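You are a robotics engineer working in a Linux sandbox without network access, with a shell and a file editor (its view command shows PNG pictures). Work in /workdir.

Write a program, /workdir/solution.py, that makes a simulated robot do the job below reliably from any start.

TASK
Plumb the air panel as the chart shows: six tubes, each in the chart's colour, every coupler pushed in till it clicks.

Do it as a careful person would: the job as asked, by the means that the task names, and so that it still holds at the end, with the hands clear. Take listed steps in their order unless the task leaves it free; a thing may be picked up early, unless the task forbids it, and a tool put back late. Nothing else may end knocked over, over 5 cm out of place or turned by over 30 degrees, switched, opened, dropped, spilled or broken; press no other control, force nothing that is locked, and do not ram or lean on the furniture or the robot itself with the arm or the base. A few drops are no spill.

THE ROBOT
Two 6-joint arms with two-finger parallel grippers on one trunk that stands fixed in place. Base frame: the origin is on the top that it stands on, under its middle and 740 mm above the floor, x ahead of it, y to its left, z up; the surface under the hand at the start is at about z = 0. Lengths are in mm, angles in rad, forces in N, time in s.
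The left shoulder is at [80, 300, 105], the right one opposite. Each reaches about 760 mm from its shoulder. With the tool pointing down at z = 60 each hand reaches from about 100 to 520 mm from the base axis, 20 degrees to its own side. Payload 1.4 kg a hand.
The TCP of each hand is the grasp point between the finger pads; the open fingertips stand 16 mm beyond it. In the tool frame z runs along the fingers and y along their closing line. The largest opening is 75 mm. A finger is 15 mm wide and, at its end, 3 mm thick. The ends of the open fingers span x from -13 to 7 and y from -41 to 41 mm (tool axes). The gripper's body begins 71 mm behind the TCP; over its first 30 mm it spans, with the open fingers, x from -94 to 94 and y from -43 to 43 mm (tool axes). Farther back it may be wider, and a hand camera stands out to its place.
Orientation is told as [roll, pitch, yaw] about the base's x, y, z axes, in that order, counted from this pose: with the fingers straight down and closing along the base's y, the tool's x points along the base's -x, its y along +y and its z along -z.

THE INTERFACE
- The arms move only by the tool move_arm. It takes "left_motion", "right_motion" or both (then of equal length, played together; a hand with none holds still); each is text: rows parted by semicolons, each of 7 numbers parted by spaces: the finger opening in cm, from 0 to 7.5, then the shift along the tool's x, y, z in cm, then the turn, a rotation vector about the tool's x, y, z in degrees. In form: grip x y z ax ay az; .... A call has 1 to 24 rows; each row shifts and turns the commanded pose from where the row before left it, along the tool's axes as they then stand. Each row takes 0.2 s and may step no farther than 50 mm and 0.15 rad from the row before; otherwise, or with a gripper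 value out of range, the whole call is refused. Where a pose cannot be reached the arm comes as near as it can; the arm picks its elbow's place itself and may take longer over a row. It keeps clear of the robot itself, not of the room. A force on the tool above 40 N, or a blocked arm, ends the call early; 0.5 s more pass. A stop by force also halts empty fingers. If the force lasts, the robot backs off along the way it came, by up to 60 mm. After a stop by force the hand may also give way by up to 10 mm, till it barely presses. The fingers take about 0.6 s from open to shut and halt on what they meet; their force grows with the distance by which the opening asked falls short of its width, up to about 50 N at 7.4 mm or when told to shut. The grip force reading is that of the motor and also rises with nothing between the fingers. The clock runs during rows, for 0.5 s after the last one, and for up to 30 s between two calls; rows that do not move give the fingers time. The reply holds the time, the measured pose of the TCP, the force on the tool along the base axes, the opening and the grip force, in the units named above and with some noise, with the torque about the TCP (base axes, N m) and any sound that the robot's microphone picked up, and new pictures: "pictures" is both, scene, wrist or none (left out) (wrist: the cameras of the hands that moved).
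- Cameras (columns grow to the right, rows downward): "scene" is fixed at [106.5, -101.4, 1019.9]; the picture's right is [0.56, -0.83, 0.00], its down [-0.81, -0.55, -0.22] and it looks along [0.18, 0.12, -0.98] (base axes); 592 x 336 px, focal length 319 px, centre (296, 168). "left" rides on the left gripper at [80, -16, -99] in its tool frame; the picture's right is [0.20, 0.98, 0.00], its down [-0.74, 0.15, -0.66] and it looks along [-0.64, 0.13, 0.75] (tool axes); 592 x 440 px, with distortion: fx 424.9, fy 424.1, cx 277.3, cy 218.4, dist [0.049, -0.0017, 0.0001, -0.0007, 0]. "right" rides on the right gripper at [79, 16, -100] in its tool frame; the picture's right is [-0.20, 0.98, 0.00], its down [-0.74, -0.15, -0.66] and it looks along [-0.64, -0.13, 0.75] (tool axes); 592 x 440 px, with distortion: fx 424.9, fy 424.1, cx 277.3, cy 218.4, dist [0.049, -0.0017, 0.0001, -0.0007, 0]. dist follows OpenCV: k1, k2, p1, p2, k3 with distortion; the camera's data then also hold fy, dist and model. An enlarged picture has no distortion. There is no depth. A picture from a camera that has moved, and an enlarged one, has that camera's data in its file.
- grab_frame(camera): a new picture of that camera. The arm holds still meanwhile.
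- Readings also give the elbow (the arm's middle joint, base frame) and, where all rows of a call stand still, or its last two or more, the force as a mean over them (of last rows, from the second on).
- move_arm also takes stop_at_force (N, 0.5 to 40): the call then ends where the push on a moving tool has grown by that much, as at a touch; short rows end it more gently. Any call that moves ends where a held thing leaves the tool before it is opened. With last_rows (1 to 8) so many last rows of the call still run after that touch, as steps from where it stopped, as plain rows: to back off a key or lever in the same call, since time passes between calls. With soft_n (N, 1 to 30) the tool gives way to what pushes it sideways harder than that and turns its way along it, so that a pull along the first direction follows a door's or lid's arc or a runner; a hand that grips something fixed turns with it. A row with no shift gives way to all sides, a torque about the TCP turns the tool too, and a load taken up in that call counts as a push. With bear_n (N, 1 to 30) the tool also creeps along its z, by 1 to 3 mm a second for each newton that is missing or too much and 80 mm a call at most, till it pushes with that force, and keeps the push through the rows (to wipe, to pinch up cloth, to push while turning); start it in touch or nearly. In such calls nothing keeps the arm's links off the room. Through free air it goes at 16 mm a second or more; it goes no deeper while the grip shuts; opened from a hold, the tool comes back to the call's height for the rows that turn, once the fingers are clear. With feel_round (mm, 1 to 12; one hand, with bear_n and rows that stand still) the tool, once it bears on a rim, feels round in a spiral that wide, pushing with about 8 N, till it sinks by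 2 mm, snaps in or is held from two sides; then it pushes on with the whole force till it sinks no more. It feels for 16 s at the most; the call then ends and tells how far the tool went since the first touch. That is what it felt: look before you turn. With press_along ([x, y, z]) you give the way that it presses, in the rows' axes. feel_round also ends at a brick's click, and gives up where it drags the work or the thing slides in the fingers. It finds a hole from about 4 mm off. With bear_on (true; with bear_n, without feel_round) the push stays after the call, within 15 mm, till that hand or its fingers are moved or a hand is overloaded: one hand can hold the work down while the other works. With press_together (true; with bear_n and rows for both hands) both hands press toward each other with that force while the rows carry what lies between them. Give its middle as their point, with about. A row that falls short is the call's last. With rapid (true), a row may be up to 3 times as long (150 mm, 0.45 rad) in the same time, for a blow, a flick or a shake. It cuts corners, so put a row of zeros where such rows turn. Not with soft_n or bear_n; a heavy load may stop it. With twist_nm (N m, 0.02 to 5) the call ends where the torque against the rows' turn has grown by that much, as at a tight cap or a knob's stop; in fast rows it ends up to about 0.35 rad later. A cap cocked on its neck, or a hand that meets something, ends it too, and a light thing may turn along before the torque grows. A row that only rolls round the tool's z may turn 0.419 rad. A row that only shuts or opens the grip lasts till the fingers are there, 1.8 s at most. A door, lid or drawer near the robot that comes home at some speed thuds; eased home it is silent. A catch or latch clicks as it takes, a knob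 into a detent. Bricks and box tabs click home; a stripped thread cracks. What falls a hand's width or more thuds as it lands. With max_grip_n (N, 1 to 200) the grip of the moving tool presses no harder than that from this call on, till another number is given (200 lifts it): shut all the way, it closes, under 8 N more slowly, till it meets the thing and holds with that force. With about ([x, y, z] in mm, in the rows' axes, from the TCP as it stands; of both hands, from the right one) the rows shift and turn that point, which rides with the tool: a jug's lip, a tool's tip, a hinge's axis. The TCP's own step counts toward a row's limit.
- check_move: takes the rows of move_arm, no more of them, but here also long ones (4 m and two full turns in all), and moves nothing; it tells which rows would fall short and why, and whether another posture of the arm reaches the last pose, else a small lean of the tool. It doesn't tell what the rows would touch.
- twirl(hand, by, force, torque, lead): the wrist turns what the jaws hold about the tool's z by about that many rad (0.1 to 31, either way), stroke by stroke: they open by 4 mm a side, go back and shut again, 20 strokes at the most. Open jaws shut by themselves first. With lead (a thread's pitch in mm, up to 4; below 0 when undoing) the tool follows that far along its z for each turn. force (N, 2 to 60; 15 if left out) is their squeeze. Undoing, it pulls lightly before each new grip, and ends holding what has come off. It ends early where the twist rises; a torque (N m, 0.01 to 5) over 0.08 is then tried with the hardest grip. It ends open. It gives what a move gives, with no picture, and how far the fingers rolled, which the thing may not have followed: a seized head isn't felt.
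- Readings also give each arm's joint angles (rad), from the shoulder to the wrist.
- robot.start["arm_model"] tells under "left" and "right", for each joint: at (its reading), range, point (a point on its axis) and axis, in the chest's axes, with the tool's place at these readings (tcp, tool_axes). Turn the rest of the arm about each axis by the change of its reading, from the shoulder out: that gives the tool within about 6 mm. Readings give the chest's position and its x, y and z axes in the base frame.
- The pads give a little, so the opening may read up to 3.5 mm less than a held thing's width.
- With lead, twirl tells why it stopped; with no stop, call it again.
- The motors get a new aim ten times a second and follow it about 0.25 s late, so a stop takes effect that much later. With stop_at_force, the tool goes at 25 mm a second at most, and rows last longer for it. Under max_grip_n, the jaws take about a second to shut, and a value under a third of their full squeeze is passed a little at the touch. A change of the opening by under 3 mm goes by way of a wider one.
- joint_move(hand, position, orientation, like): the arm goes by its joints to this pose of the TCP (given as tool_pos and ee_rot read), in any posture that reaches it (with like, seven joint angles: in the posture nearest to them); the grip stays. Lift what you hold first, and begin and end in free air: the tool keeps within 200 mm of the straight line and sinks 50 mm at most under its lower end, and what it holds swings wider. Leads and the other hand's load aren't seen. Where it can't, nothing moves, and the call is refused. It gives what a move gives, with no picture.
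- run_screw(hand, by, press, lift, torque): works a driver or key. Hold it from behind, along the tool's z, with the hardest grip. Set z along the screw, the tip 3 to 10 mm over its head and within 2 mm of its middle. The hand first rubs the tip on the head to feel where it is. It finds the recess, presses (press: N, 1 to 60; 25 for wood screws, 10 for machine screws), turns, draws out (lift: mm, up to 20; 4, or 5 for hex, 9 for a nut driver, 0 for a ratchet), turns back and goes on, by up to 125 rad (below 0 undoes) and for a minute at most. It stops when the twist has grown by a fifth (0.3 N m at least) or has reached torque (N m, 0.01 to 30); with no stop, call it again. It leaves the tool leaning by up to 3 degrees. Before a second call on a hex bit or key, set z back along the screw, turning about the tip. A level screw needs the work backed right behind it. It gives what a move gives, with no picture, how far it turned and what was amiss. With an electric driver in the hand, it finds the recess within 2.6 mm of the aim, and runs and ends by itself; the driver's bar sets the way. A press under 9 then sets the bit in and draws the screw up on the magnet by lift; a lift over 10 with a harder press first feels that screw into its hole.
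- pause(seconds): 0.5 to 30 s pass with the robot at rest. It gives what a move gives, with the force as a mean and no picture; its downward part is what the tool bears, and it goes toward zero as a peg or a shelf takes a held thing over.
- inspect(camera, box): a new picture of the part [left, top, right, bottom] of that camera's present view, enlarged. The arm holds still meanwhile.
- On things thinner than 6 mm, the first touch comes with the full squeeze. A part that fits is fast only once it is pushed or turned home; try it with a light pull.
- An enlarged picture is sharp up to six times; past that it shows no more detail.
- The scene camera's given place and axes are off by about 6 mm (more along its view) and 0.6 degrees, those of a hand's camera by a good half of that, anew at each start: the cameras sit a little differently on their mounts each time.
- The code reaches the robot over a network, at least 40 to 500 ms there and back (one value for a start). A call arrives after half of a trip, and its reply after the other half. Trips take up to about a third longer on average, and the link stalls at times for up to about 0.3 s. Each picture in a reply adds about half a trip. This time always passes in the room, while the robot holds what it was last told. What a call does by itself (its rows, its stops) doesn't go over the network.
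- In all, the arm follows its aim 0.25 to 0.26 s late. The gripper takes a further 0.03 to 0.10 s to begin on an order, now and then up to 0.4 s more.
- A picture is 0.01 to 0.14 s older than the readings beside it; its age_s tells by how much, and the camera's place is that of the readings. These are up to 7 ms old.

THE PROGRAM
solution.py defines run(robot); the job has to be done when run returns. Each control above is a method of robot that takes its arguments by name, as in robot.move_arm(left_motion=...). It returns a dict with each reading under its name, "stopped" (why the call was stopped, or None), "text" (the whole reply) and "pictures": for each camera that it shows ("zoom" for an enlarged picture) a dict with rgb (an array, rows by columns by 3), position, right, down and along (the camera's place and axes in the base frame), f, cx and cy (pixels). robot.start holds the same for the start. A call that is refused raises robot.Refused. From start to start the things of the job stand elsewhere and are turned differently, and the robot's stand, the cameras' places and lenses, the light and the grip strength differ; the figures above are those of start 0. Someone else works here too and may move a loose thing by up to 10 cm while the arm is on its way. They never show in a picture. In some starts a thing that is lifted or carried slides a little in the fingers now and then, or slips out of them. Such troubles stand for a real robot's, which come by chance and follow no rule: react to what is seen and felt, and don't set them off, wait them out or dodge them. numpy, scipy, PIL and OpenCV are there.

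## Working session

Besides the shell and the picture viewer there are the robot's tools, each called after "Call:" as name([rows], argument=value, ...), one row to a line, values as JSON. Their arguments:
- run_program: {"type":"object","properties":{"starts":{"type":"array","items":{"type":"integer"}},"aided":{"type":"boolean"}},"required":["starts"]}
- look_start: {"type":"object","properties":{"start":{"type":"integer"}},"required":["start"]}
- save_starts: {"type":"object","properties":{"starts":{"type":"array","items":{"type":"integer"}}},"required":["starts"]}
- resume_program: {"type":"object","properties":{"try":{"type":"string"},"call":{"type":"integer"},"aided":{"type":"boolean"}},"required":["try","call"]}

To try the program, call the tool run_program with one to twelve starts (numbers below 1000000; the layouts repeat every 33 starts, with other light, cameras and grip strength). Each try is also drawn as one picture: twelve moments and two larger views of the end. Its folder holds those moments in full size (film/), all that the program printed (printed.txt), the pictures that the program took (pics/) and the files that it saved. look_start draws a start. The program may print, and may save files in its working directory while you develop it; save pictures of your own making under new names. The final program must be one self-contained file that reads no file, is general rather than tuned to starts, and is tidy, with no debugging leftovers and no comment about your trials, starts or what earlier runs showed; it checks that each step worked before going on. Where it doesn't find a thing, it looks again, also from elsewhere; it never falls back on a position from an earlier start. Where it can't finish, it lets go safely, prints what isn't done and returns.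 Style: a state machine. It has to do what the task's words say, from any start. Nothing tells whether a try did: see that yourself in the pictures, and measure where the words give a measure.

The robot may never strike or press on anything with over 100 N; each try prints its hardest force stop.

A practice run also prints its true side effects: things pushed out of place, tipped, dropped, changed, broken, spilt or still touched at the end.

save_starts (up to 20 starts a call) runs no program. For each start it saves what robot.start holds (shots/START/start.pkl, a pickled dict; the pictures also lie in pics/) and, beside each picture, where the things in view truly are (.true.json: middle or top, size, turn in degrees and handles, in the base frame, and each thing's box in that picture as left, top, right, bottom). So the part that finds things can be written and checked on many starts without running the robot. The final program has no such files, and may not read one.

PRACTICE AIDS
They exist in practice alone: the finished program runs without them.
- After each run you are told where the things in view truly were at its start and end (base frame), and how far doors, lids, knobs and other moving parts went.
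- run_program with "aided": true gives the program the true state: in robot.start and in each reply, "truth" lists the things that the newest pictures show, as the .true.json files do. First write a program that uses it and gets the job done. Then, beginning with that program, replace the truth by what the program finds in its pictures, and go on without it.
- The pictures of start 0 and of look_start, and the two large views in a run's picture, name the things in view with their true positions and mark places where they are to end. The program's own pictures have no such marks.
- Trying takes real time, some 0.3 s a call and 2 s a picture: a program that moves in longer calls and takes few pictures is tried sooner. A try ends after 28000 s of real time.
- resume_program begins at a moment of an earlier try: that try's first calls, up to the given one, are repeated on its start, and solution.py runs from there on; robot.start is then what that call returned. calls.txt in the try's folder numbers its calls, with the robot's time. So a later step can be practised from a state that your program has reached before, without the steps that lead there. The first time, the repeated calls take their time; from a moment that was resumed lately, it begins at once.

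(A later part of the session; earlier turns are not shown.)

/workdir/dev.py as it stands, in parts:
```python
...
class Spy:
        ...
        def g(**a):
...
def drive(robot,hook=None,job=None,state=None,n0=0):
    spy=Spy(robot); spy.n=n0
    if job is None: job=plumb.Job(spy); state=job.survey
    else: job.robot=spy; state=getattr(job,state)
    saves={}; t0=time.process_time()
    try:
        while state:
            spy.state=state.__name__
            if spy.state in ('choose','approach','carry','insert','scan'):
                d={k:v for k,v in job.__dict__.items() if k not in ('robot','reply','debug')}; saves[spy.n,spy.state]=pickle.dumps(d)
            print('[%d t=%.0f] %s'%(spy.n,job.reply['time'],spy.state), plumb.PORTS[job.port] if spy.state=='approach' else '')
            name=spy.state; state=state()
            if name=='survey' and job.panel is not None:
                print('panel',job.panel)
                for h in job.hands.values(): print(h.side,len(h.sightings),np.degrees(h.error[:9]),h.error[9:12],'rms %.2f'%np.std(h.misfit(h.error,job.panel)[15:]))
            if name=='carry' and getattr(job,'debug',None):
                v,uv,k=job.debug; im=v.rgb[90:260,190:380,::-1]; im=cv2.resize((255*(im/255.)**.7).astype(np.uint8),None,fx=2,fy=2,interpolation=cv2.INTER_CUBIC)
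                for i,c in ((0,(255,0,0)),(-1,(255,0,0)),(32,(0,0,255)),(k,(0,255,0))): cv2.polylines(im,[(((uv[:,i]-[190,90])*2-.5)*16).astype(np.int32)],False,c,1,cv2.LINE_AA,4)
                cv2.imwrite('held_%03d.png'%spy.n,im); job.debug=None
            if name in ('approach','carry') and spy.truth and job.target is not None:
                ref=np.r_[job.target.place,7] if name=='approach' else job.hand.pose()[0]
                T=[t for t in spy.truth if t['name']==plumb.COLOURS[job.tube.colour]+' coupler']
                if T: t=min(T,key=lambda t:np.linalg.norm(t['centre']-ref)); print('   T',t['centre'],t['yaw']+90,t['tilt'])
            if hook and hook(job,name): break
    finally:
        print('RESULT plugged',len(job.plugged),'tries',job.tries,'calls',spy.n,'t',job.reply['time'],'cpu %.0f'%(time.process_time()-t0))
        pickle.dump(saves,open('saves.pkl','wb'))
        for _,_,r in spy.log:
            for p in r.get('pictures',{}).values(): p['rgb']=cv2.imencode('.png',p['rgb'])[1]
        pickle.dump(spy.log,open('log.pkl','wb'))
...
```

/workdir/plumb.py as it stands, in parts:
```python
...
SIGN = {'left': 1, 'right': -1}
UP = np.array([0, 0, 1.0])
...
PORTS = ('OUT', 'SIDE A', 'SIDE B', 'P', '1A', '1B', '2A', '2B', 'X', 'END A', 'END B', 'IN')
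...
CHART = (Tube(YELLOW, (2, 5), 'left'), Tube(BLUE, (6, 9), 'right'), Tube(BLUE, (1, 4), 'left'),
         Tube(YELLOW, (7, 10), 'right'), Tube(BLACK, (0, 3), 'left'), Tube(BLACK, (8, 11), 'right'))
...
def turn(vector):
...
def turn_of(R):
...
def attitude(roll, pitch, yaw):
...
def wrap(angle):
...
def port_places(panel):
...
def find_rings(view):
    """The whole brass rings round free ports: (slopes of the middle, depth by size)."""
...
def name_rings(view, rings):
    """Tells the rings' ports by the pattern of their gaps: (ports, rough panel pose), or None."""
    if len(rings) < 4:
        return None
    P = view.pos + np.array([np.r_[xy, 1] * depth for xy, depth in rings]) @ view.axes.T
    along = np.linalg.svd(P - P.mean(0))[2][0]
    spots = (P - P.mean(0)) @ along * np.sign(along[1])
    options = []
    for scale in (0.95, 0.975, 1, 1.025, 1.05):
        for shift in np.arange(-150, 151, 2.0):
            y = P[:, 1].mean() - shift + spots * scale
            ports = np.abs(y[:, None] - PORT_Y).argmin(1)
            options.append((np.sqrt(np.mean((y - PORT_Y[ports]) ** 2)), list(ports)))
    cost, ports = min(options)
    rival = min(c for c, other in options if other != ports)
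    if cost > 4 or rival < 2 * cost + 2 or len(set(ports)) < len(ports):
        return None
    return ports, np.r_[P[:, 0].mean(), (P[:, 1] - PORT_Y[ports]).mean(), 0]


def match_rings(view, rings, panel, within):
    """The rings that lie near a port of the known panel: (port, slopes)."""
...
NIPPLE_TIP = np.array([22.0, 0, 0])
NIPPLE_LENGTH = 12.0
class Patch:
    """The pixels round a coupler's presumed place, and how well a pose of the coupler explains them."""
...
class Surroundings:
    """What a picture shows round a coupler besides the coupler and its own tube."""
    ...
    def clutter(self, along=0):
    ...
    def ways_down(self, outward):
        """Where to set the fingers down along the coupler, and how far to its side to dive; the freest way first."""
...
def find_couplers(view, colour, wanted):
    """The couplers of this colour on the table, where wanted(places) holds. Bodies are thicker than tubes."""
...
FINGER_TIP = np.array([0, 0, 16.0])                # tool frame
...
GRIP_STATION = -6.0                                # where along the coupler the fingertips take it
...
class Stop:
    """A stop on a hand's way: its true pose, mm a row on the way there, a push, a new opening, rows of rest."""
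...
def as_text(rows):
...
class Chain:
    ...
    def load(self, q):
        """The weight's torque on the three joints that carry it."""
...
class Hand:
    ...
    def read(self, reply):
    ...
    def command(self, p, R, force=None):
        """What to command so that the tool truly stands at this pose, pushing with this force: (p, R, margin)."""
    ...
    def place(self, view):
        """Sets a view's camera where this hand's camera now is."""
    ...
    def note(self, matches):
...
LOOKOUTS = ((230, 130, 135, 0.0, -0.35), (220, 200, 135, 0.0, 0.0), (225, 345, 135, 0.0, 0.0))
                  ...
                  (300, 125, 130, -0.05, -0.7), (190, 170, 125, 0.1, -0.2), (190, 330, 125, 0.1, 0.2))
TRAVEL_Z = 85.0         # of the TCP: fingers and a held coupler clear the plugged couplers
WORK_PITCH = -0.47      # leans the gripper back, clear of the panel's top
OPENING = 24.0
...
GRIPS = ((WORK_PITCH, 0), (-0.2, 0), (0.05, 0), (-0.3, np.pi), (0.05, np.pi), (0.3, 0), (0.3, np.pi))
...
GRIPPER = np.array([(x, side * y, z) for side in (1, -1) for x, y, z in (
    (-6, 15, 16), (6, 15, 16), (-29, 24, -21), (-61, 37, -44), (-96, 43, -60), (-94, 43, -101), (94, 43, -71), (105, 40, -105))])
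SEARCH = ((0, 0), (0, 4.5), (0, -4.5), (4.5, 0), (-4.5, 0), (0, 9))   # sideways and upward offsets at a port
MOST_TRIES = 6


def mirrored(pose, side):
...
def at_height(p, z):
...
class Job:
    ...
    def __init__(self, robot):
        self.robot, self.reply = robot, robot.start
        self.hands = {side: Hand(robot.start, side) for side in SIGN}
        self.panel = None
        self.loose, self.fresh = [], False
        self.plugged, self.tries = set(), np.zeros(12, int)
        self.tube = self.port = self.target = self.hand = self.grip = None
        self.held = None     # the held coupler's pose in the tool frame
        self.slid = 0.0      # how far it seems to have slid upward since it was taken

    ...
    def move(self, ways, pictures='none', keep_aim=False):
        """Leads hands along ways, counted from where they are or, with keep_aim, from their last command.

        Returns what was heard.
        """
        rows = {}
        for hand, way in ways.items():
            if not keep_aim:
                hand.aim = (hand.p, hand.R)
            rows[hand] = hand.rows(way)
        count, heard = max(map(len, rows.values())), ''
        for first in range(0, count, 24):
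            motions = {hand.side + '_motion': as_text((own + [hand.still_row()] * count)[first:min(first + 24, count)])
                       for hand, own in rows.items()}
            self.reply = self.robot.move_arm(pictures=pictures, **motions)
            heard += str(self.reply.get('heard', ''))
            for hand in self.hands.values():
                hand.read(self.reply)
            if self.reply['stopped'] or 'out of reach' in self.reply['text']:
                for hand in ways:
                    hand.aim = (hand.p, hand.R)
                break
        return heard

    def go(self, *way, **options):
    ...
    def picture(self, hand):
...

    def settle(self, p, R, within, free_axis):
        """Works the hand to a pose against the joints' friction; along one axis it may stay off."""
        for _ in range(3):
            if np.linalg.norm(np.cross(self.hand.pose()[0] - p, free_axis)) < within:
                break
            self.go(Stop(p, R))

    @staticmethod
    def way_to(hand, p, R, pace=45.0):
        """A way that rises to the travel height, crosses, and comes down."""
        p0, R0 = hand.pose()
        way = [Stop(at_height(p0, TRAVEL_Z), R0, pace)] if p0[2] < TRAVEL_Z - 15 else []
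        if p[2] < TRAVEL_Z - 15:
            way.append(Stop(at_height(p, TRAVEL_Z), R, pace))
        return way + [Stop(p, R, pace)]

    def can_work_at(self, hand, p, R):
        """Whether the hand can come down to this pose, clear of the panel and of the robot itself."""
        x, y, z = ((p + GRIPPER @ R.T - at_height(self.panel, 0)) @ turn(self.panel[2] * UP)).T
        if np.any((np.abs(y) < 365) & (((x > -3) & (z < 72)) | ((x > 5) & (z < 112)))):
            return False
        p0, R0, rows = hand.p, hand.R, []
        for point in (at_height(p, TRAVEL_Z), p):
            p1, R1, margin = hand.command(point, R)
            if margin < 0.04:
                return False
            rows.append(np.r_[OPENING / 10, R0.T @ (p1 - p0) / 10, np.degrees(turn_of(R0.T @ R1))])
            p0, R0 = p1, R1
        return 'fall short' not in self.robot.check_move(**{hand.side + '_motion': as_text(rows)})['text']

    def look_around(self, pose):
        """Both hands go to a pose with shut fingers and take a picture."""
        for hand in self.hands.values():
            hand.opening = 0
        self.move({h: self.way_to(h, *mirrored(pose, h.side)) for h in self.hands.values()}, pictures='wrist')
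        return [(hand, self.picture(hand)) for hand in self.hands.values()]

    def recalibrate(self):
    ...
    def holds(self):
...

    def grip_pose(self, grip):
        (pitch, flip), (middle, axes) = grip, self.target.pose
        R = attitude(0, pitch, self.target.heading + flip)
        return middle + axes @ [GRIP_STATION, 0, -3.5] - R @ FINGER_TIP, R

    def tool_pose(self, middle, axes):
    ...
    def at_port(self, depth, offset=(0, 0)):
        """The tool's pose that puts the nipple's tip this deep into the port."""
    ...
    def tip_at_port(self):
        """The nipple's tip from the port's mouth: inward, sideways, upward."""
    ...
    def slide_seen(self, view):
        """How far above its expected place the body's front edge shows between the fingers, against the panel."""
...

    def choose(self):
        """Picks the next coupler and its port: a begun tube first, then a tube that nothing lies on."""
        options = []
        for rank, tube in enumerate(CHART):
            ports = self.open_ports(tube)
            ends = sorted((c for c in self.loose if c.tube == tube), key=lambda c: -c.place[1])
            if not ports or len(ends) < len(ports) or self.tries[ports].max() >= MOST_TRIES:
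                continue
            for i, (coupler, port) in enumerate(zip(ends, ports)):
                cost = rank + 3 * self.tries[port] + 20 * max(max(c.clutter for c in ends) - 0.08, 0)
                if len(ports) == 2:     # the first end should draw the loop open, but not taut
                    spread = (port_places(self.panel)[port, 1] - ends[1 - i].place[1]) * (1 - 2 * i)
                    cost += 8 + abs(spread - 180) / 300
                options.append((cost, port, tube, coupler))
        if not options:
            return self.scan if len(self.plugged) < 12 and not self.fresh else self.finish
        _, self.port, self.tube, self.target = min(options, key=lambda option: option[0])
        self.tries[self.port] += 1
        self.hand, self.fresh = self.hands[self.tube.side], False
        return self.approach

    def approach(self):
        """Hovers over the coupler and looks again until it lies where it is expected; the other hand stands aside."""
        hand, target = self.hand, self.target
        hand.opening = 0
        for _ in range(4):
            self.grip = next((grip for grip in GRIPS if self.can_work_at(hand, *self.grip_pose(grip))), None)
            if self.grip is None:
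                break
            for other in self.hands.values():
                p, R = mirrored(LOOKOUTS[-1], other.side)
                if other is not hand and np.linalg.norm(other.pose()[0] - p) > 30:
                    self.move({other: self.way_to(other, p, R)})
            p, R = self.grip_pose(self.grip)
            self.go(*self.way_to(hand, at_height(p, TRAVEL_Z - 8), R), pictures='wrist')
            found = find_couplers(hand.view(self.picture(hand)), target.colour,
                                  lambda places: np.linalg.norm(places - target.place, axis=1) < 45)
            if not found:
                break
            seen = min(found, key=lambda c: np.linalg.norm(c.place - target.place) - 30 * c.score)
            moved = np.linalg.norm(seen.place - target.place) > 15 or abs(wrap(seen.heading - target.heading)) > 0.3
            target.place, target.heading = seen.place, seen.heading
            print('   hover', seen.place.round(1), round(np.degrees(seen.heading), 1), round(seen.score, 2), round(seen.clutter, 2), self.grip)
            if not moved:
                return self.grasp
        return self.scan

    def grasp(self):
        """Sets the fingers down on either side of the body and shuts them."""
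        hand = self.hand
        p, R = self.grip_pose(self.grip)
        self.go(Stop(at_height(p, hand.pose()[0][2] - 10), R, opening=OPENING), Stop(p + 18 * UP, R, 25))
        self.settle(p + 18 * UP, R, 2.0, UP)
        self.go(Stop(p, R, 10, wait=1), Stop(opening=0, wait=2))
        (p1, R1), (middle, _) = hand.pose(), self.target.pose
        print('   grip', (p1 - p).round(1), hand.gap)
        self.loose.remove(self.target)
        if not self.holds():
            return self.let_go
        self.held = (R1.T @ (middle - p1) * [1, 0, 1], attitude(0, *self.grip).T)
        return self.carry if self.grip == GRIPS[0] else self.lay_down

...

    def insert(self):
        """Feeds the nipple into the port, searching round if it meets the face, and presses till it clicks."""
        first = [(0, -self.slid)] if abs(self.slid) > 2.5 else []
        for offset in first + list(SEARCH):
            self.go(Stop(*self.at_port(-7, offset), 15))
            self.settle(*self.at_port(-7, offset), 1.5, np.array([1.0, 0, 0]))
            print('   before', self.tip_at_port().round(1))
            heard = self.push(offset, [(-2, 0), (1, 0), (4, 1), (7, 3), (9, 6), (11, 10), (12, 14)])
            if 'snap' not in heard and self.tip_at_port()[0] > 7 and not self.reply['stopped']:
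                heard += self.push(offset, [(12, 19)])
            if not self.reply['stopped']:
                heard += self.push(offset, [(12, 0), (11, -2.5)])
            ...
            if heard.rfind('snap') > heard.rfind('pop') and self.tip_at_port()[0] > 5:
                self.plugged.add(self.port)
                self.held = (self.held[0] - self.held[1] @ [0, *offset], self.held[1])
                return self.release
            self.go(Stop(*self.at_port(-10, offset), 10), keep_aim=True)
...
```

```bash
cd /workdir && python3 - <<'E'
s=open('plumb.py').read()
def rep(a,b,cnt=1):
    global s
    assert s.count(a)>=1,a
    s=s.replace(a,b) if cnt==0 else s.replace(a,b,cnt)
def between(a,b,new):
    global s
    i=s.index(a); j=s.index(b,i); s=s[:i]+new+s[j:]

rep('''TRAVEL_Z = 85.0 ''','''PORT_LOOKOUTS = ((-35, 125, 130, 0.0, 0.0), (-35, 265, 130, 0.0, 0.0))     # from the panel's middle
TRAVEL_Z = 85.0 ''')
rep('''MOST_TRIES = 6
''','''MOST_TRIES = 6
MOST_SECONDS = 900
''')
rep('''        self.held = None     # the held''','''        self.dive = (0, 0)   # where the fingers come down, along and beside the coupler
        self.checked = True  # whether the ports were looked at since the last coupler went in or came out
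        self.popped = False  # whether a coupler was heard to come out since then
        self.held = None     # the held''')
rep('''            for hand in self.hands.values():
                hand.read(self.reply)
            if self.reply['stopped']''','''            self.popped |= 'pop' in heard
            for hand in self.hands.values():
                hand.read(self.reply)
            if self.reply['stopped']''')
between('    def settle(self','    def look_around','''    def settle(self, p, R, within, free_axis):
        """Works the hand to a pose against the joints' friction; along one axis it may stay off. Returns the miss."""
        for count in range(4):
            miss = p - self.hand.pose()[0]
            across = miss - free_axis * (miss @ free_axis)
            if np.linalg.norm(across) < within or count == 3:
                return np.linalg.norm(miss)
            self.go(Stop(p - free_axis * (miss @ free_axis) * (abs(miss @ free_axis) > 6), R))

    @staticmethod
    def way_to(hand, p, R, pace=45.0, back=np.zeros(3)):
        """A way that rises to the travel height (first slanting back, if asked), crosses, and comes down."""
        p0, R0 = hand.pose()
        way = [Stop(p0 + back + np.linalg.norm(back) * UP, R0, 20)] if back.any() else []
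        if p0[2] < TRAVEL_Z - 15:
            way.append(Stop(at_height(p0 + back, TRAVEL_Z), R0, pace))
        if p[2] < TRAVEL_Z - 15:
            way.append(Stop(at_height(p, TRAVEL_Z), R, pace))
        return way + [Stop(p, R, pace)]

    def can_work_at(self, hand, p, R, back=np.zeros(3)):
        """Whether the hand can come down to this pose, clear of the panel and of the robot itself."""
        x, y, z = ((p + GRIPPER @ R.T - at_height(self.panel, 0)) @ turn(self.panel[2] * UP)).T
        if np.any((np.abs(y) < 365) & (((x > -3) & (z < 72)) | ((x > 5) & (z < 112)))):
            return False
        p0, R0, rows = hand.p, hand.R, []
        for point in (at_height(p + back, TRAVEL_Z), p + back + 28 * UP, p):
            p1, R1, margin = hand.command(point, R)
            if margin < 0.04:
                return False
            rows.append(np.r_[OPENING / 10, R0.T @ (p1 - p0) / 10, np.degrees(turn_of(R0.T @ R1))])
            p0, R0 = p1, R1
        return 'fall short' not in self.robot.check_move(**{hand.side + '_motion': as_text(rows)})['text']

''')
rep('''    def look_around(self, pose):
        """Both hands go to a pose with shut fingers and take a picture."""
        for hand in self.hands.values():
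            hand.opening = 0
        self.move({h: self.way_to(h, *mirrored(pose, h.side)) for h in self.hands.values()}, pictures='wrist')
''','''    def look_around(self, pose, origin=np.zeros(3)):
        """Both hands go to a pose with shut fingers and take a picture."""
        ways = {}
        for hand in self.hands.values():
            p, R = mirrored(pose, hand.side)
            hand.opening, ways[hand] = 0, self.way_to(hand, origin + p, R)
        self.move(ways, pictures='wrist')
''')
rep('''    def grip_pose(self, grip):
        (pitch, flip), (middle, axes) = grip, self.target.pose
        R = attitude(0, pitch, self.target.heading + flip)
        return middle + axes @ [GRIP_STATION, 0, -3.5] - R @ FINGER_TIP, R
''','''    def grip_pose(self, grip, along=0):
        (pitch, flip), (middle, axes) = grip, self.target.pose
        R = attitude(0, pitch, self.target.heading + flip)
        return middle + axes @ [GRIP_STATION + along, 0, -3.5] - R @ FINGER_TIP, R

    def standoff(self, grip):
        """The level step from the grip to where the camera has the coupler in the middle of its free view."""
        return turn((self.target.heading + grip[1]) * UP) @ [60 * grip[0], 0, 0]
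''')
between('    def choose(self)','        options = []','''    def check_ports(self):
        """Looks at the panel from above: a port that has lost its coupler is open again."""
        views = [hand.view(picture) for pose in PORT_LOOKOUTS for hand, picture in self.look_around(pose, at_height(self.panel, 0))]
        self.checked, self.popped = True, False
        facing, lost = turn(self.panel[2] * UP), set()
        for tube in CHART:
            for port in set(tube.ports) & self.plugged:
                pose = port_places(self.panel)[port] + facing @ ([NIPPLE_LENGTH, 0, 0] - NIPPLE_TIP), facing
                grades = max((Patch(view, tube.colour, pose, 5, 0.8).grades(pose) for view in views), key=lambda g: g['seen'] - g['covered'])
                print('   port', PORTS[port], {k: round(v, 2) for k, v in grades.items()})
                if grades['seen'] > 0.6 and grades['body'] < 0.4:
                    lost.add(port)
        self.plugged -= lost
        return self.scan if lost else self.choose

    def choose(self):
        """Picks the next coupler and its port: a begun tube first, then a tube that nothing lies on."""
        if self.popped:
            return self.check_ports
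''')
rep('''        if not options:
            return self.scan if len(self.plugged) < 12 and not self.fresh else self.finish
''','''        if not options or self.reply['time'] > MOST_SECONDS:
            if len(self.plugged) < 12 and not self.fresh:
                return self.scan
            return self.finish if self.checked else self.check_ports
''')
between('    def approach(self)','    def insert(self)','''    def approach(self):
        """Hovers by the coupler and looks again until it lies where it is expected; the other hand stands aside."""
        hand, target = self.hand, self.target
        hand.opening = 0
        for _ in range(4):
            self.grip = next((g for g in GRIPS if self.can_work_at(hand, *self.grip_pose(g), self.standoff(g))), None)
            if self.grip is None:
                break
            for other in self.hands.values():
                p, R = mirrored(LOOKOUTS[-1], other.side)
                if other is not hand and np.linalg.norm(other.pose()[0] - p) > 30:
                    self.move({other: self.way_to(other, p, R)})
            p, R = self.grip_pose(self.grip)
            self.go(*self.way_to(hand, at_height(p + self.standoff(self.grip), TRAVEL_Z - 6), R), pictures='wrist')
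            view = hand.view(self.picture(hand))
            found = find_couplers(view, target.colour, lambda places: np.linalg.norm(places - target.place, axis=1) < 45)
            if not found:
                break
            seen = min(found, key=lambda c: np.linalg.norm(c.place - target.place) - 30 * c.score)
            moved = np.linalg.norm(seen.place - target.place) > 15 or abs(wrap(seen.heading - target.heading)) > 0.3
            target.place, target.heading = seen.place, seen.heading
            print('   hover', seen.place.round(1), round(np.degrees(seen.heading), 1), round(seen.score, 2), round(seen.clutter, 2), self.grip)
            if not moved:
                self.dive = next((along, aside) for along, aside in Surroundings(view, target).ways_down(SIGN[hand.side])
                                 if along == 0 or self.can_work_at(hand, *self.grip_pose(self.grip, along)))
                return self.grasp
        return self.scan

    def grasp(self):
        """Dives with shut fingers, so that no tube gets between them, then opens, slides up to the body and shuts."""
        hand, (along, aside) = self.hand, self.dive
        p, R = self.grip_pose(self.grip)
        down = self.grip_pose(self.grip, along)[0]
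        over = down + 16 * UP
        beside = over + self.target.pose[1] @ [0, aside, 0]
        self.go(Stop(beside - 30 * R[:, 2], R), Stop(beside, R, 20), *([Stop(over, R, 12)] if aside else []))
        if self.settle(over, R, 2.0, UP) > 8:
            return self.let_go
        slide = [Stop(down + 2 * UP, R, 10), Stop(p + 2 * UP, R, 12)] if along else []
        self.go(Stop(opening=OPENING, wait=1), *slide, Stop(p, R, 10, wait=1), Stop(opening=0, wait=2))
        (p1, R1), (middle, _) = hand.pose(), self.target.pose
        print('   grip', self.dive, (p1 - p).round(1), hand.gap)
        self.loose.remove(self.target)
        if not self.holds():
            return self.let_go
        self.held = (R1.T @ (middle - p1) * [1, 0, 1], attitude(0, *self.grip).T)
        return self.carry if self.grip == GRIPS[0] else self.lay_down

    def carry(self):
        """Draws the coupler out from under what hangs over it, takes it to its port and looks at both."""
        hand = self.hand
        self.go(*self.way_to(hand, *self.at_port(-33), 32, self.standoff(self.grip)), pictures='wrist')
        if not self.holds():
            return self.let_go
        if np.linalg.norm(self.tip_at_port() - [-33, 0, 0]) > 20:
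            return self.lay_down
        view = hand.view(self.picture(hand))
        self.slid = self.slide_seen(view)
        print('   held', self.held[0].round(1), 'slid', self.slid)
        hand.note(match_rings(view, find_rings(view), self.panel, 8))
        self.recalibrate()
        return self.insert

''')
rep('''                self.plugged.add(self.port)
''','''                self.plugged.add(self.port)
                self.checked = False
''')
open('plumb.py','w').write(s)
E
sed -i "s/'choose','approach','carry','insert','scan'/'choose','approach','grasp','carry','insert','scan','check_ports'/" dev.py
python3 -c "import plumb"; cat solution.py
cat > a_.py <<'E'
import dev,pickle,plumb,numpy as np,time
from plumb import *
L=dev.load('018_start2')
S=pickle.load(open('runs/018_start2/saves.pkl','rb'))
keys=sorted(k for k in S if k[1]=='carry')
for n,st in keys:
    d=pickle.loads(S[n,st]); h=d['hand']
    m,s,r=[x for x in L if x[0]<n and x[1]=='approach' and x[2].get('pictures')][-1]
    h.read(r); v=h.view(r['pictures'][h.side]); t=time.time()
    su=Surroundings(v,d['target']); print(m,[round(su.clutter(a),2) for a in (-36,-24,-12,0,12,24)],su.ways_down(SIGN[h.side])[:2],round(time.time()-t,2))
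E
python3 a_.py
```

```text
import sys; sys.path.insert(0,'/workdir')
import dev
def run(robot): dev.drive(robot)
16 [0.05, 0.04, 0.01, 0.0, 0.0, 0.0] [(0, 0), (-12, 0)] 0.12
29 [0.05, 0.05, 0.02, 0.0, 0.0, 0.0] [(0, 0), (12, 0)] 0.11
41 [0.05, 0.05, 0.11, 0.2, 0.18, 0.16] [(-24, 0), (-36, 0)] 0.1
82 [0.05, 0.05, 0.1, 0.18, 0.14, 0.09] [(-24, 0), (-36, 0)] 0.1
125 [0.05, 0.04, 0.01, 0.0, 0.0, 0.0] [(0, 0), (-12, 0)] 0.09
137 [0.05, 0.04, 0.01, 0.0, 0.0, 0.0] [(0, 0), (-12, 0)] 0.09
149 [0.05, 0.05, 0.02, 0.0, 0.0, 0.0] [(0, 0), (12, 0)] 0.09
158 [0.05, 0.04, 0.06, 0.12, 0.18, 0.21] [(-24, 0), (-12, 0)] 0.09
171 [0.05, 0.04, 0.01, 0.0, 0.0, 0.0] [(0, 0), (-12, 0)] 0.09
182 [0.05, 0.06, 0.14, 0.2, 0.13, 0.1] [(-24, 0), (-36, 0)] 0.09
198 [0.05, 0.04, 0.01, 0.0, 0.0, 0.0] [(0, 0), (-12, 0)] 0.09
209 [0.05, 0.05, 0.03, 0.0, 0.0, 0.0] [(0, 0), (12, 0)] 0.09
221 [0.05, 0.05, 0.03, 0.0, 0.0, 0.0] [(0, 0), (12, 0)] 0.09
```

Call:
run_program(starts=[2,4,15], aided=true)

```text
start 2: the program ran to its end; ended at 260 s after 159 calls; force stops 0; side effects: none; picture: runs/019_start2/film.png
truly, at the start (base frame, mm): black air tube middle [255.0, 311.0, 4.0]; black coupler middle [347.0, 370.0, 7.0], turned -74.0 degrees; black coupler middle [364.0, 309.0, 7.0], turned -74.0 degrees; blue air tube middle [271.0, 186.0, 4.0]; blue coupler middle [368.0, 237.0, 7.0], turned -79.0 degrees; blue coupler middle [380.0, 174.0, 7.0], turned -79.0 degrees; yellow air tube middle [273.0, 47.0, 4.0]; yellow coupler middle [381.0, 61.0, 7.0], turned -100.0 degrees; yellow coupler middle [371.0, -2.0, 7.0], turned -100.0 degrees; blue air tube middle [247.0, -77.0, 4.0]; blue coupler middle [354.0, -60.0, 7.0], turned -98.0 degrees; blue coupler middle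 [345.0, -124.0, 7.0], turned -98.0 degrees; yellow air tube middle [214.0, -217.0, 4.0]; yellow coupler middle [310.0, -166.0, 7.0], turned -79.0 degrees; yellow coupler middle [322.0, -229.0, 7.0], turned -79.0 degrees; black air tube middle [286.0, -393.0, 4.0]
truly, at the end (base frame, mm): black air tube middle [344.0, 195.0, 27.0]; black coupler middle [435.0, 300.0, 40.0], turned -90.0 degrees; black coupler middle [435.0, 90.0, 40.0], turned -90.0 degrees; blue air tube middle [339.0, 134.0, 23.0]; blue coupler middle [435.0, 220.0, 40.0], turned -90.0 degrees; blue coupler middle [435.0, 50.0, 40.0], turned -90.0 degrees; yellow air tube middle [338.0, 89.0, 21.0]; yellow coupler middle [435.0, 170.0, 40.0], turned -90.0 degrees; yellow coupler middle [435.0, 10.0, 40.0], turned -90.0 degrees; blue air tube middle [338.0, -110.0, 22.0]; blue coupler middle [435.0, -30.0, 40.0], turned -90.0 degrees; blue coupler middle [435.0, -190.0, 40.0], turned -90.0 degrees; yellow air tube middle [338.0, -155.0, 24.0]; yellow coupler middle [435.0, -70.0, 40.0], turned -90.0 degrees; yellow coupler middle [434.0, -240.0, 40.0], turned -90.0 degrees; black air tube middle [344.0, -215.0, 27.0]
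UT
[135 t=218] choose 
[135 t=218] approach X
   hover [ 358.9 -311.8] 31.0 0.92 0.0 (-0.47, 0)
   T [435.0, 90.0, 40.0] 0.0 91
[138 t=221] grasp 
   grip (0, 0) [-0.1 -0.7  0.3] 12.8
[140 t=225] carry 
   held [-7.3  0.  16.1] slid 0.5
   T [435.0, 90.0, 40.0] 0.0 91
[141 t=228] insert 
   before [-5.6 -0.4 -1.1]
   push (12, 14) [17.4 -1.9  0.4] [-14.2, -1.1, 0.8] snap
   push (11, -2.5) [12.   1.4 -1.8] [-0.5, -1.7, -0.9] 
[144 t=234] release 
plugged X
[145 t=235] choose 
[145 t=235] approach IN
   hover [ 377.6 -329.3] -49.1 0.87 0.01 (-0.47, 0)
   hover [ 379.1 -326.9] -54.8 0.89 0.0 (-0.47, 0)
   T [435.0, 90.0, 40.0] 0.0 91
[149 t=240] grasp 
   grip (0, 0) [ 1.3  0.1 -0.1] 12.8
[151 t=244] carry 
   held [-6.4 -0.  15.2] slid 0.5
   T [435.0, 90.0, 40.0] 0.0 91
[152 t=247] insert 
   before [-9.2  0.6 -1.2]
   push (12, 14) [15.4  0.4  1.3] [-17.0, 0.9, -0.4] snap
   push (11, -2.5) [11.4 -0.2 -0.8] [4.8, 0.0, -3.6] 
[155 t=253] release 
plugged IN
[156 t=254] choose 
[156 t=254] check_ports 
   >> call 157 left hand out of reach, approached as far as the arm can: row 7 (row 7: joint 4 at its end (1 is at the shoulder); short by 18.0 mm and 0.0 rad)
   port SIDE B {'seen': 1.0, 'body': 0.92, 'covered': 0.01, 'nipple': 0.19, 'stub': 0.84, 'halo': 0.09}
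   port 1B {'seen': 0.86, 'body': 0.99, 'covered': 0.0, 'nipple': 0.31, 'stub': 0.98, 'halo': 0.12}
   port END A {'seen': 1.0, 'body': 0.89, 'covered': 0.03, 'nipple': 0.01, 'stub': 0.78, 'halo': 0.01}
   port 2A {'seen': 1.0, 'body': 0.92, 'covered': 0.01, 'nipple': 0.01, 'stub': 0.86, 'halo': 0.08}
   port SIDE A {'seen': 1.0, 'body': 0.86, 'covered': 0.04, 'nipple': 0.01, 'stub': 0.72, 'halo': 0.11}
   port 1A {'seen': 1.0, 'body': 0.9, 'covered': 0.03, 'nipple': 0.01, 'stub': 0.85, 'halo': 0.08}
   port END B {'seen': 1.0, 'body': 0.97, 'covered': 0.0, 'nipple': 0.28, 'stub': 0.79, 'halo': 0.09}
   port 2B {'seen': 1.0, 'body': 0.95, 'covered': 0.0, 'nipple': 0.38, 'stub': 0.95, 'halo': 0.12}
   port OUT {'seen': 1.0, 'body': 0.89, 'covered': 0.02, 'nipple': 0.08, 'stub': 0.72, 'halo': 0.12}
   port P {'seen': 1.0, 'body': 0.88, 'covered': 0.03, 'nipple': 0.08, 'stub': 0.75, 'halo': 0.13}
   port X {'seen': 1.0, 'body': 0.9, 'covered': 0.02, 'nipple': 0.11, 'stub': 0.79, 'halo': 0.13}
   port IN {'seen': 1.0, 'body': 0.91, 'covered': 0.02, 'nipple': 0.07, 'stub': 0.8, 'halo': 0.13}
[158 t=258] choose 
[158 t=258] finish 
RESULT plugged 12 tries [2 1 1 1 1 1 1 1 1 1 1 1] calls 159 t 259.8 cpu 16

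start 4: the program ran to its end; ended at 406 s after 182 calls; force stops 0; side effects: none; picture: runs/019_start4/film.png
truly, at the start (base frame, mm): black air tube middle [285.0, 282.0, 4.0]; black coupler middle [379.0, 335.0, 7.0], turned -77.0 degrees; black coupler middle [395.0, 273.0, 7.0], turned -76.0 degrees; blue air tube middle [237.0, 194.0, 4.0]; blue coupler middle [345.0, 220.0, 7.0], turned -92.0 degrees; blue coupler middle [338.0, 157.0, 7.0], turned -95.0 degrees; yellow air tube middle [227.0, -11.0, 4.0]; yellow coupler middle [304.0, 67.0, 7.0], turned -62.0 degrees; yellow coupler middle [334.0, 11.0, 7.0], turned -62.0 degrees; blue air tube middle [295.0, 23.0, 11.0]; blue coupler middle [394.0, 67.0, 7.0], turned -86.0 degrees; blue coupler middle [399.0, 3.0, 7.0], turned -86.0 degrees; yellow air tube middle [288.0, -232.0, 4.0]; yellow coupler middle [379.0, -172.0, 7.0], turned -73.0 degrees; yellow coupler middle [397.0, -233.0, 7.0], turned -73.0 degrees; black air tube middle [213.0, -304.0, 4.0]
truly, at the end (base frame, mm): black air tube middle [344.0, 195.0, 27.0]; black coupler middle [435.0, 300.0, 40.0], turned -90.0 degrees; black coupler middle [435.0, 90.0, 40.0], turned -90.0 degrees; blue air tube middle [339.0, 135.0, 21.0]; blue coupler middle [435.0, 220.0, 40.0], turned -90.0 degrees; blue coupler middle [435.0, 50.0, 40.0], turned -90.0 degrees; yellow air tube middle [337.0, 90.0, 23.0]; yellow coupler middle [435.0, 170.0, 40.0], turned -90.0 degrees; yellow coupler middle [435.0, 10.0, 40.0], turned -90.0 degrees; blue air tube middle [359.0, -106.0, 56.0]; blue coupler middle [435.0, -30.0, 40.0], turned -90.0 degrees; blue coupler middle [434.0, -189.0, 40.0], turned -92.0 degrees; yellow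 air tube middle [339.0, -154.0, 21.0]; yellow coupler middle [435.0, -70.0, 40.0], turned -90.0 degrees; yellow coupler middle [435.0, -240.0, 40.0], turned -91.0 degrees; black air tube middle [303.0, -178.0, 14.0]
the robot's body; short by 16.0 mm and 0.0 rad; another posture of the arm reaches the last pose)
   hover [ 321.8 -324.8] -70.9 0.97 0.0 (-0.2, 0)
   T [435.0, 90.0, 40.0] 0.0 90
[151 t=323] scan 
stock ar321,-325/-70(0.93,0.00)
[154 t=332] choose 
[154 t=332] approach IN
   T [435.0, 90.0, 40.0] 0.0 90
[156 t=336] scan 
stock ar320,-325/-70(0.93,0.00)
[159 t=345] choose 
[159 t=345] approach IN
   T [435.0, 90.0, 40.0] 0.0 90
[161 t=349] scan 
stock ar320,-325/-70(0.93,0.00)
[164 t=358] choose 
[164 t=358] approach IN
   T [435.0, 90.0, 40.0] 0.0 90
[166 t=362] scan 
stock ar321,-325/-71(0.93,0.00)
[169 t=371] choose 
[169 t=371] approach IN
   T [435.0, 90.0, 40.0] 0.0 90
[171 t=376] scan 
stock ar321,-325/-70(0.93,0.00)
[174 t=385] choose 
[174 t=385] approach IN
   T [435.0, 90.0, 40.0] 0.0 90
[176 t=389] scan 
stock ar321,-325/-70(0.93,0.00)
[179 t=398] choose 
[179 t=398] check_ports 
   >> call 180 left hand out of reach, approached as far as the arm can: row 7 (row 7: joint 4 at its end (1 is at the shoulder); short by 12.0 mm and 0.0 rad)
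   >> call 180 right hand out of reach, approached as far as the arm can: row 7 (row 7: joint 4 at its end (1 is at the shoulder); short by 29.0 mm and 0.0 rad)
   port SIDE B {'seen': 1.0, 'body': 0.95, 'covered': 0.0, 'nipple': 0.25, 'stub': 0.86, 'halo': 0.03}
   port 1B {'seen': 0.97, 'body': 0.94, 'covered': 0.01, 'nipple': 0.35, 'stub': 0.83, 'halo': 0.17}
   port END A {'seen': 0.99, 'body': 0.88, 'covered': 0.03, 'nipple': 0.01, 'stub': 0.46, 'halo': 0.08}
   port 2A {'seen': 1.0, 'body': 0.93, 'covered': 0.02, 'nipple': 0.01, 'stub': 0.74, 'halo': 0.07}
   port SIDE A {'seen': 1.0, 'body': 0.89, 'covered': 0.03, 'nipple': 0.01, 'stub': 0.83, 'halo': 0.08}
   port 1A {'seen': 1.0, 'body': 0.86, 'covered': 0.03, 'nipple': 0.01, 'stub': 0.77, 'halo': 0.08}
   port END B {'seen': 1.0, 'body': 0.95, 'covered': 0.0, 'nipple': 0.15, 'stub': 0.82, 'halo': 0.07}
   port 2B {'seen': 1.0, 'body': 0.94, 'covered': 0.0, 'nipple': 0.3, 'stub': 0.91, 'halo': 0.1}
   port OUT {'seen': 1.0, 'body': 0.89, 'covered': 0.04, 'nipple': 0.05, 'stub': 0.76, 'halo': 0.12}
   port P {'seen': 1.0, 'body': 0.84, 'covered': 0.04, 'nipple': 0.08, 'stub': 0.69, 'halo': 0.12}
   port X {'seen': 1.0, 'body': 0.86, 'covered': 0.01, 'nipple': 0.13, 'stub': 0.77, 'halo': 0.11}
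[181 t=403] choose 
[181 t=403] finish 
Not done: the black tube is not plugged into IN.
RESULT plugged 11 tries [1 1 1 1 1 1 1 1 1 1 1 6] calls 182 t 406.2 cpu 22

start 15: the program ran to its end; ended at 347 s after 194 calls; force stops 0; side effects: none; picture: runs/019_start15/film.png
truly, at the start (base frame, mm): black air tube middle [180.0, 414.0, 4.0]; black coupler middle [288.0, 397.0, 7.0], turned -116.0 degrees; black coupler middle [259.0, 340.0, 7.0], turned -116.0 degrees; blue air tube middle [251.0, 261.0, 4.0]; blue coupler middle [349.0, 308.0, 7.0], turned -81.0 degrees; blue coupler middle [359.0, 245.0, 7.0], turned -81.0 degrees; yellow air tube middle [267.0, 171.0, 4.0]; yellow coupler middle [375.0, 189.0, 7.0], turned -97.0 degrees; yellow coupler middle [366.0, 126.0, 7.0], turned -97.0 degrees; blue air tube middle [293.0, 63.0, 4.0]; blue coupler middle [402.0, 56.0, 7.0], turned -111.0 degrees; blue coupler middle [379.0, -4.0, 7.0], turned -111.0 degrees; yellow air tube middle [240.0, -54.0, 4.0]; yellow coupler middle [347.0, -78.0, 7.0], turned -120.0 degrees; yellow coupler middle [315.0, -134.0, 7.0], turned -120.0 degrees; black air tube middle [261.0, -213.0, 4.0]
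truly, at the end (base frame, mm): black air tube middle [298.0, 242.0, 14.0]; black coupler middle [299.0, 391.0, 7.0], turned -17.0 degrees; black coupler middle [435.0, 190.0, 40.0], turned -90.0 degrees; blue air tube middle [339.0, 236.0, 22.0]; blue coupler middle [435.0, 320.0, 40.0], turned -90.0 degrees; blue coupler middle [435.0, 150.0, 40.0], turned -90.0 degrees; yellow air tube middle [337.0, 190.0, 23.0]; yellow coupler middle [435.0, 270.0, 40.0], turned -90.0 degrees; yellow coupler middle [435.0, 110.0, 40.0], turned -90.0 degrees; blue air tube middle [337.0, -10.0, 24.0]; blue coupler middle [435.0, 70.0, 40.0], turned -90.0 degrees; blue coupler middle [435.0, -90.0, 40.0], turned -90.0 degrees; yellow air tube middle [339.0, -55.0, 22.0]; yellow coupler middle [435.0, 30.0, 40.0], turned -90.0 degrees; yellow coupler middle [435.0, -140.0, 40.0], turned -90.0 degrees; black air tube middle [344.0, -114.0, 28.0]
y 
   held [-6.9 -0.  16.4] slid -0.5
   T [435.0, 190.0, 40.0] 0.0 89
[165 t=292] insert 
   before [-6.9  0.5  0.5]
   push (12, 14) [17.2 -3.8  0.4] [-15.8, -1.0, 3.5] snap
   push (11, -2.5) [ 9.8  2.3 -0.1] [3.6, 0.8, 0.6] 
[168 t=297] release 
plugged X
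[169 t=299] choose 
[169 t=299] approach IN
   hover [ 333.7 -240.3] -63.3 0.92 0.0 (-0.47, 0)
   hover [ 335.1 -240.6] -66.6 0.83 0.0 (-0.47, 0)
   T [435.0, 190.0, 40.0] 0.0 89
[173 t=303] grasp 
   grip (0, 0) [ 0.3 -0.5 -0.6] 12.8
[175 t=307] carry 
   held [-6.6  0.  14.8] slid 0.5
   T [435.0, 190.0, 40.0] 0.0 89
[176 t=310] insert 
   before [-5.   0.9 -0.2]
   push (12, 14) [16.  -1.   0.5] [-10.1, 0.5, -1.9] snap
   push (11, -2.5) [11.5  1.  -1.4] [0.5, -0.5, -2.3] 
[179 t=316] release 
plugged IN
[180 t=318] choose 
[180 t=318] approach OUT
   T [299.0, 391.0, 7.0] 73.0 90
[183 t=323] scan 
stock al294,387/70(0.85,0.02)
[186 t=330] choose 
[186 t=330] approach OUT
   T [299.0, 391.0, 7.0] 73.0 90
[188 t=333] scan 
stock al294,388/70(0.87,0.00)
[191 t=340] choose 
[191 t=340] check_ports 
   >> call 192 right hand out of reach, approached as far as the arm can: row 9 (row 9: joint 4 at its end (1 is at the shoulder); short by 30.0 mm and 0.0 rad)
   port SIDE B {'seen': 1.0, 'body': 0.93, 'covered': 0.0, 'nipple': 0.4, 'stub': 0.87, 'halo': 0.09}
   port 1B {'seen': 1.0, 'body': 0.94, 'covered': 0.01, 'nipple': 0.46, 'stub': 0.92, 'halo': 0.09}
   port END A {'seen': 1.0, 'body': 0.88, 'covered': 0.03, 'nipple': 0.01, 'stub': 0.85, 'halo': 0.06}
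   port 2A {'seen': 1.0, 'body': 0.91, 'covered': 0.07, 'nipple': 0.01, 'stub': 0.8, 'halo': 0.03}
   port SIDE A {'seen': 1.0, 'body': 0.91, 'covered': 0.02, 'nipple': 0.01, 'stub': 0.83, 'halo': 0.05}
   port 1A {'seen': 1.0, 'body': 0.9, 'covered': 0.02, 'nipple': 0.01, 'stub': 0.88, 'halo': 0.08}
   port END B {'seen': 1.0, 'body': 0.96, 'covered': 0.01, 'nipple': 0.17, 'stub': 0.87, 'halo': 0.08}
   port 2B {'seen': 1.0, 'body': 0.97, 'covered': 0.0, 'nipple': 0.24, 'stub': 0.85, 'halo': 0.11}
   port P {'seen': 1.0, 'body': 0.9, 'covered': 0.01, 'nipple': 0.21, 'stub': 0.79, 'halo': 0.11}
   port X {'seen': 1.0, 'body': 0.9, 'covered': 0.04, 'nipple': 0.04, 'stub': 0.79, 'halo': 0.17}
   port IN {'seen': 1.0, 'body': 0.84, 'covered': 0.0, 'nipple': 0.14, 'stub': 0.66, 'halo': 0.15}
[193 t=344] choose 
[193 t=344] finish 
Not done: the black tube is not plugged into OUT.
RESULT plugged 11 tries [6 1 1 1 2 1 1 2 1 2 1 1] calls 194 t 346.6 cpu 40
```

```bash
cd /workdir; ls -la --time-style=full-iso runs/019*/printed.txt runs/019*/solution.py
```

```text
-rw-r--r-- 1 agent agent 10239 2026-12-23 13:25:32.135830583 +0000 runs/019_start15/printed.txt
-rw-r--r-- 1 agent agent    86 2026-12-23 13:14:43.203542635 +0000 runs/019_start15/solution.py
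-rw-r--r-- 1 agent agent  7960 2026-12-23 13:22:40.939838271 +0000 runs/019_start2/printed.txt
-rw-r--r-- 1 agent agent    86 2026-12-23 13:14:44.408917050 +0000 runs/019_start2/solution.py
-rw-r--r-- 1 agent agent  8917 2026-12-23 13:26:29.475828008 +0000 runs/019_start4/printed.txt
-rw-r--r-- 1 agent agent    86 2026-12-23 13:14:45.215153624 +0000 runs/019_start4/solution.py
```

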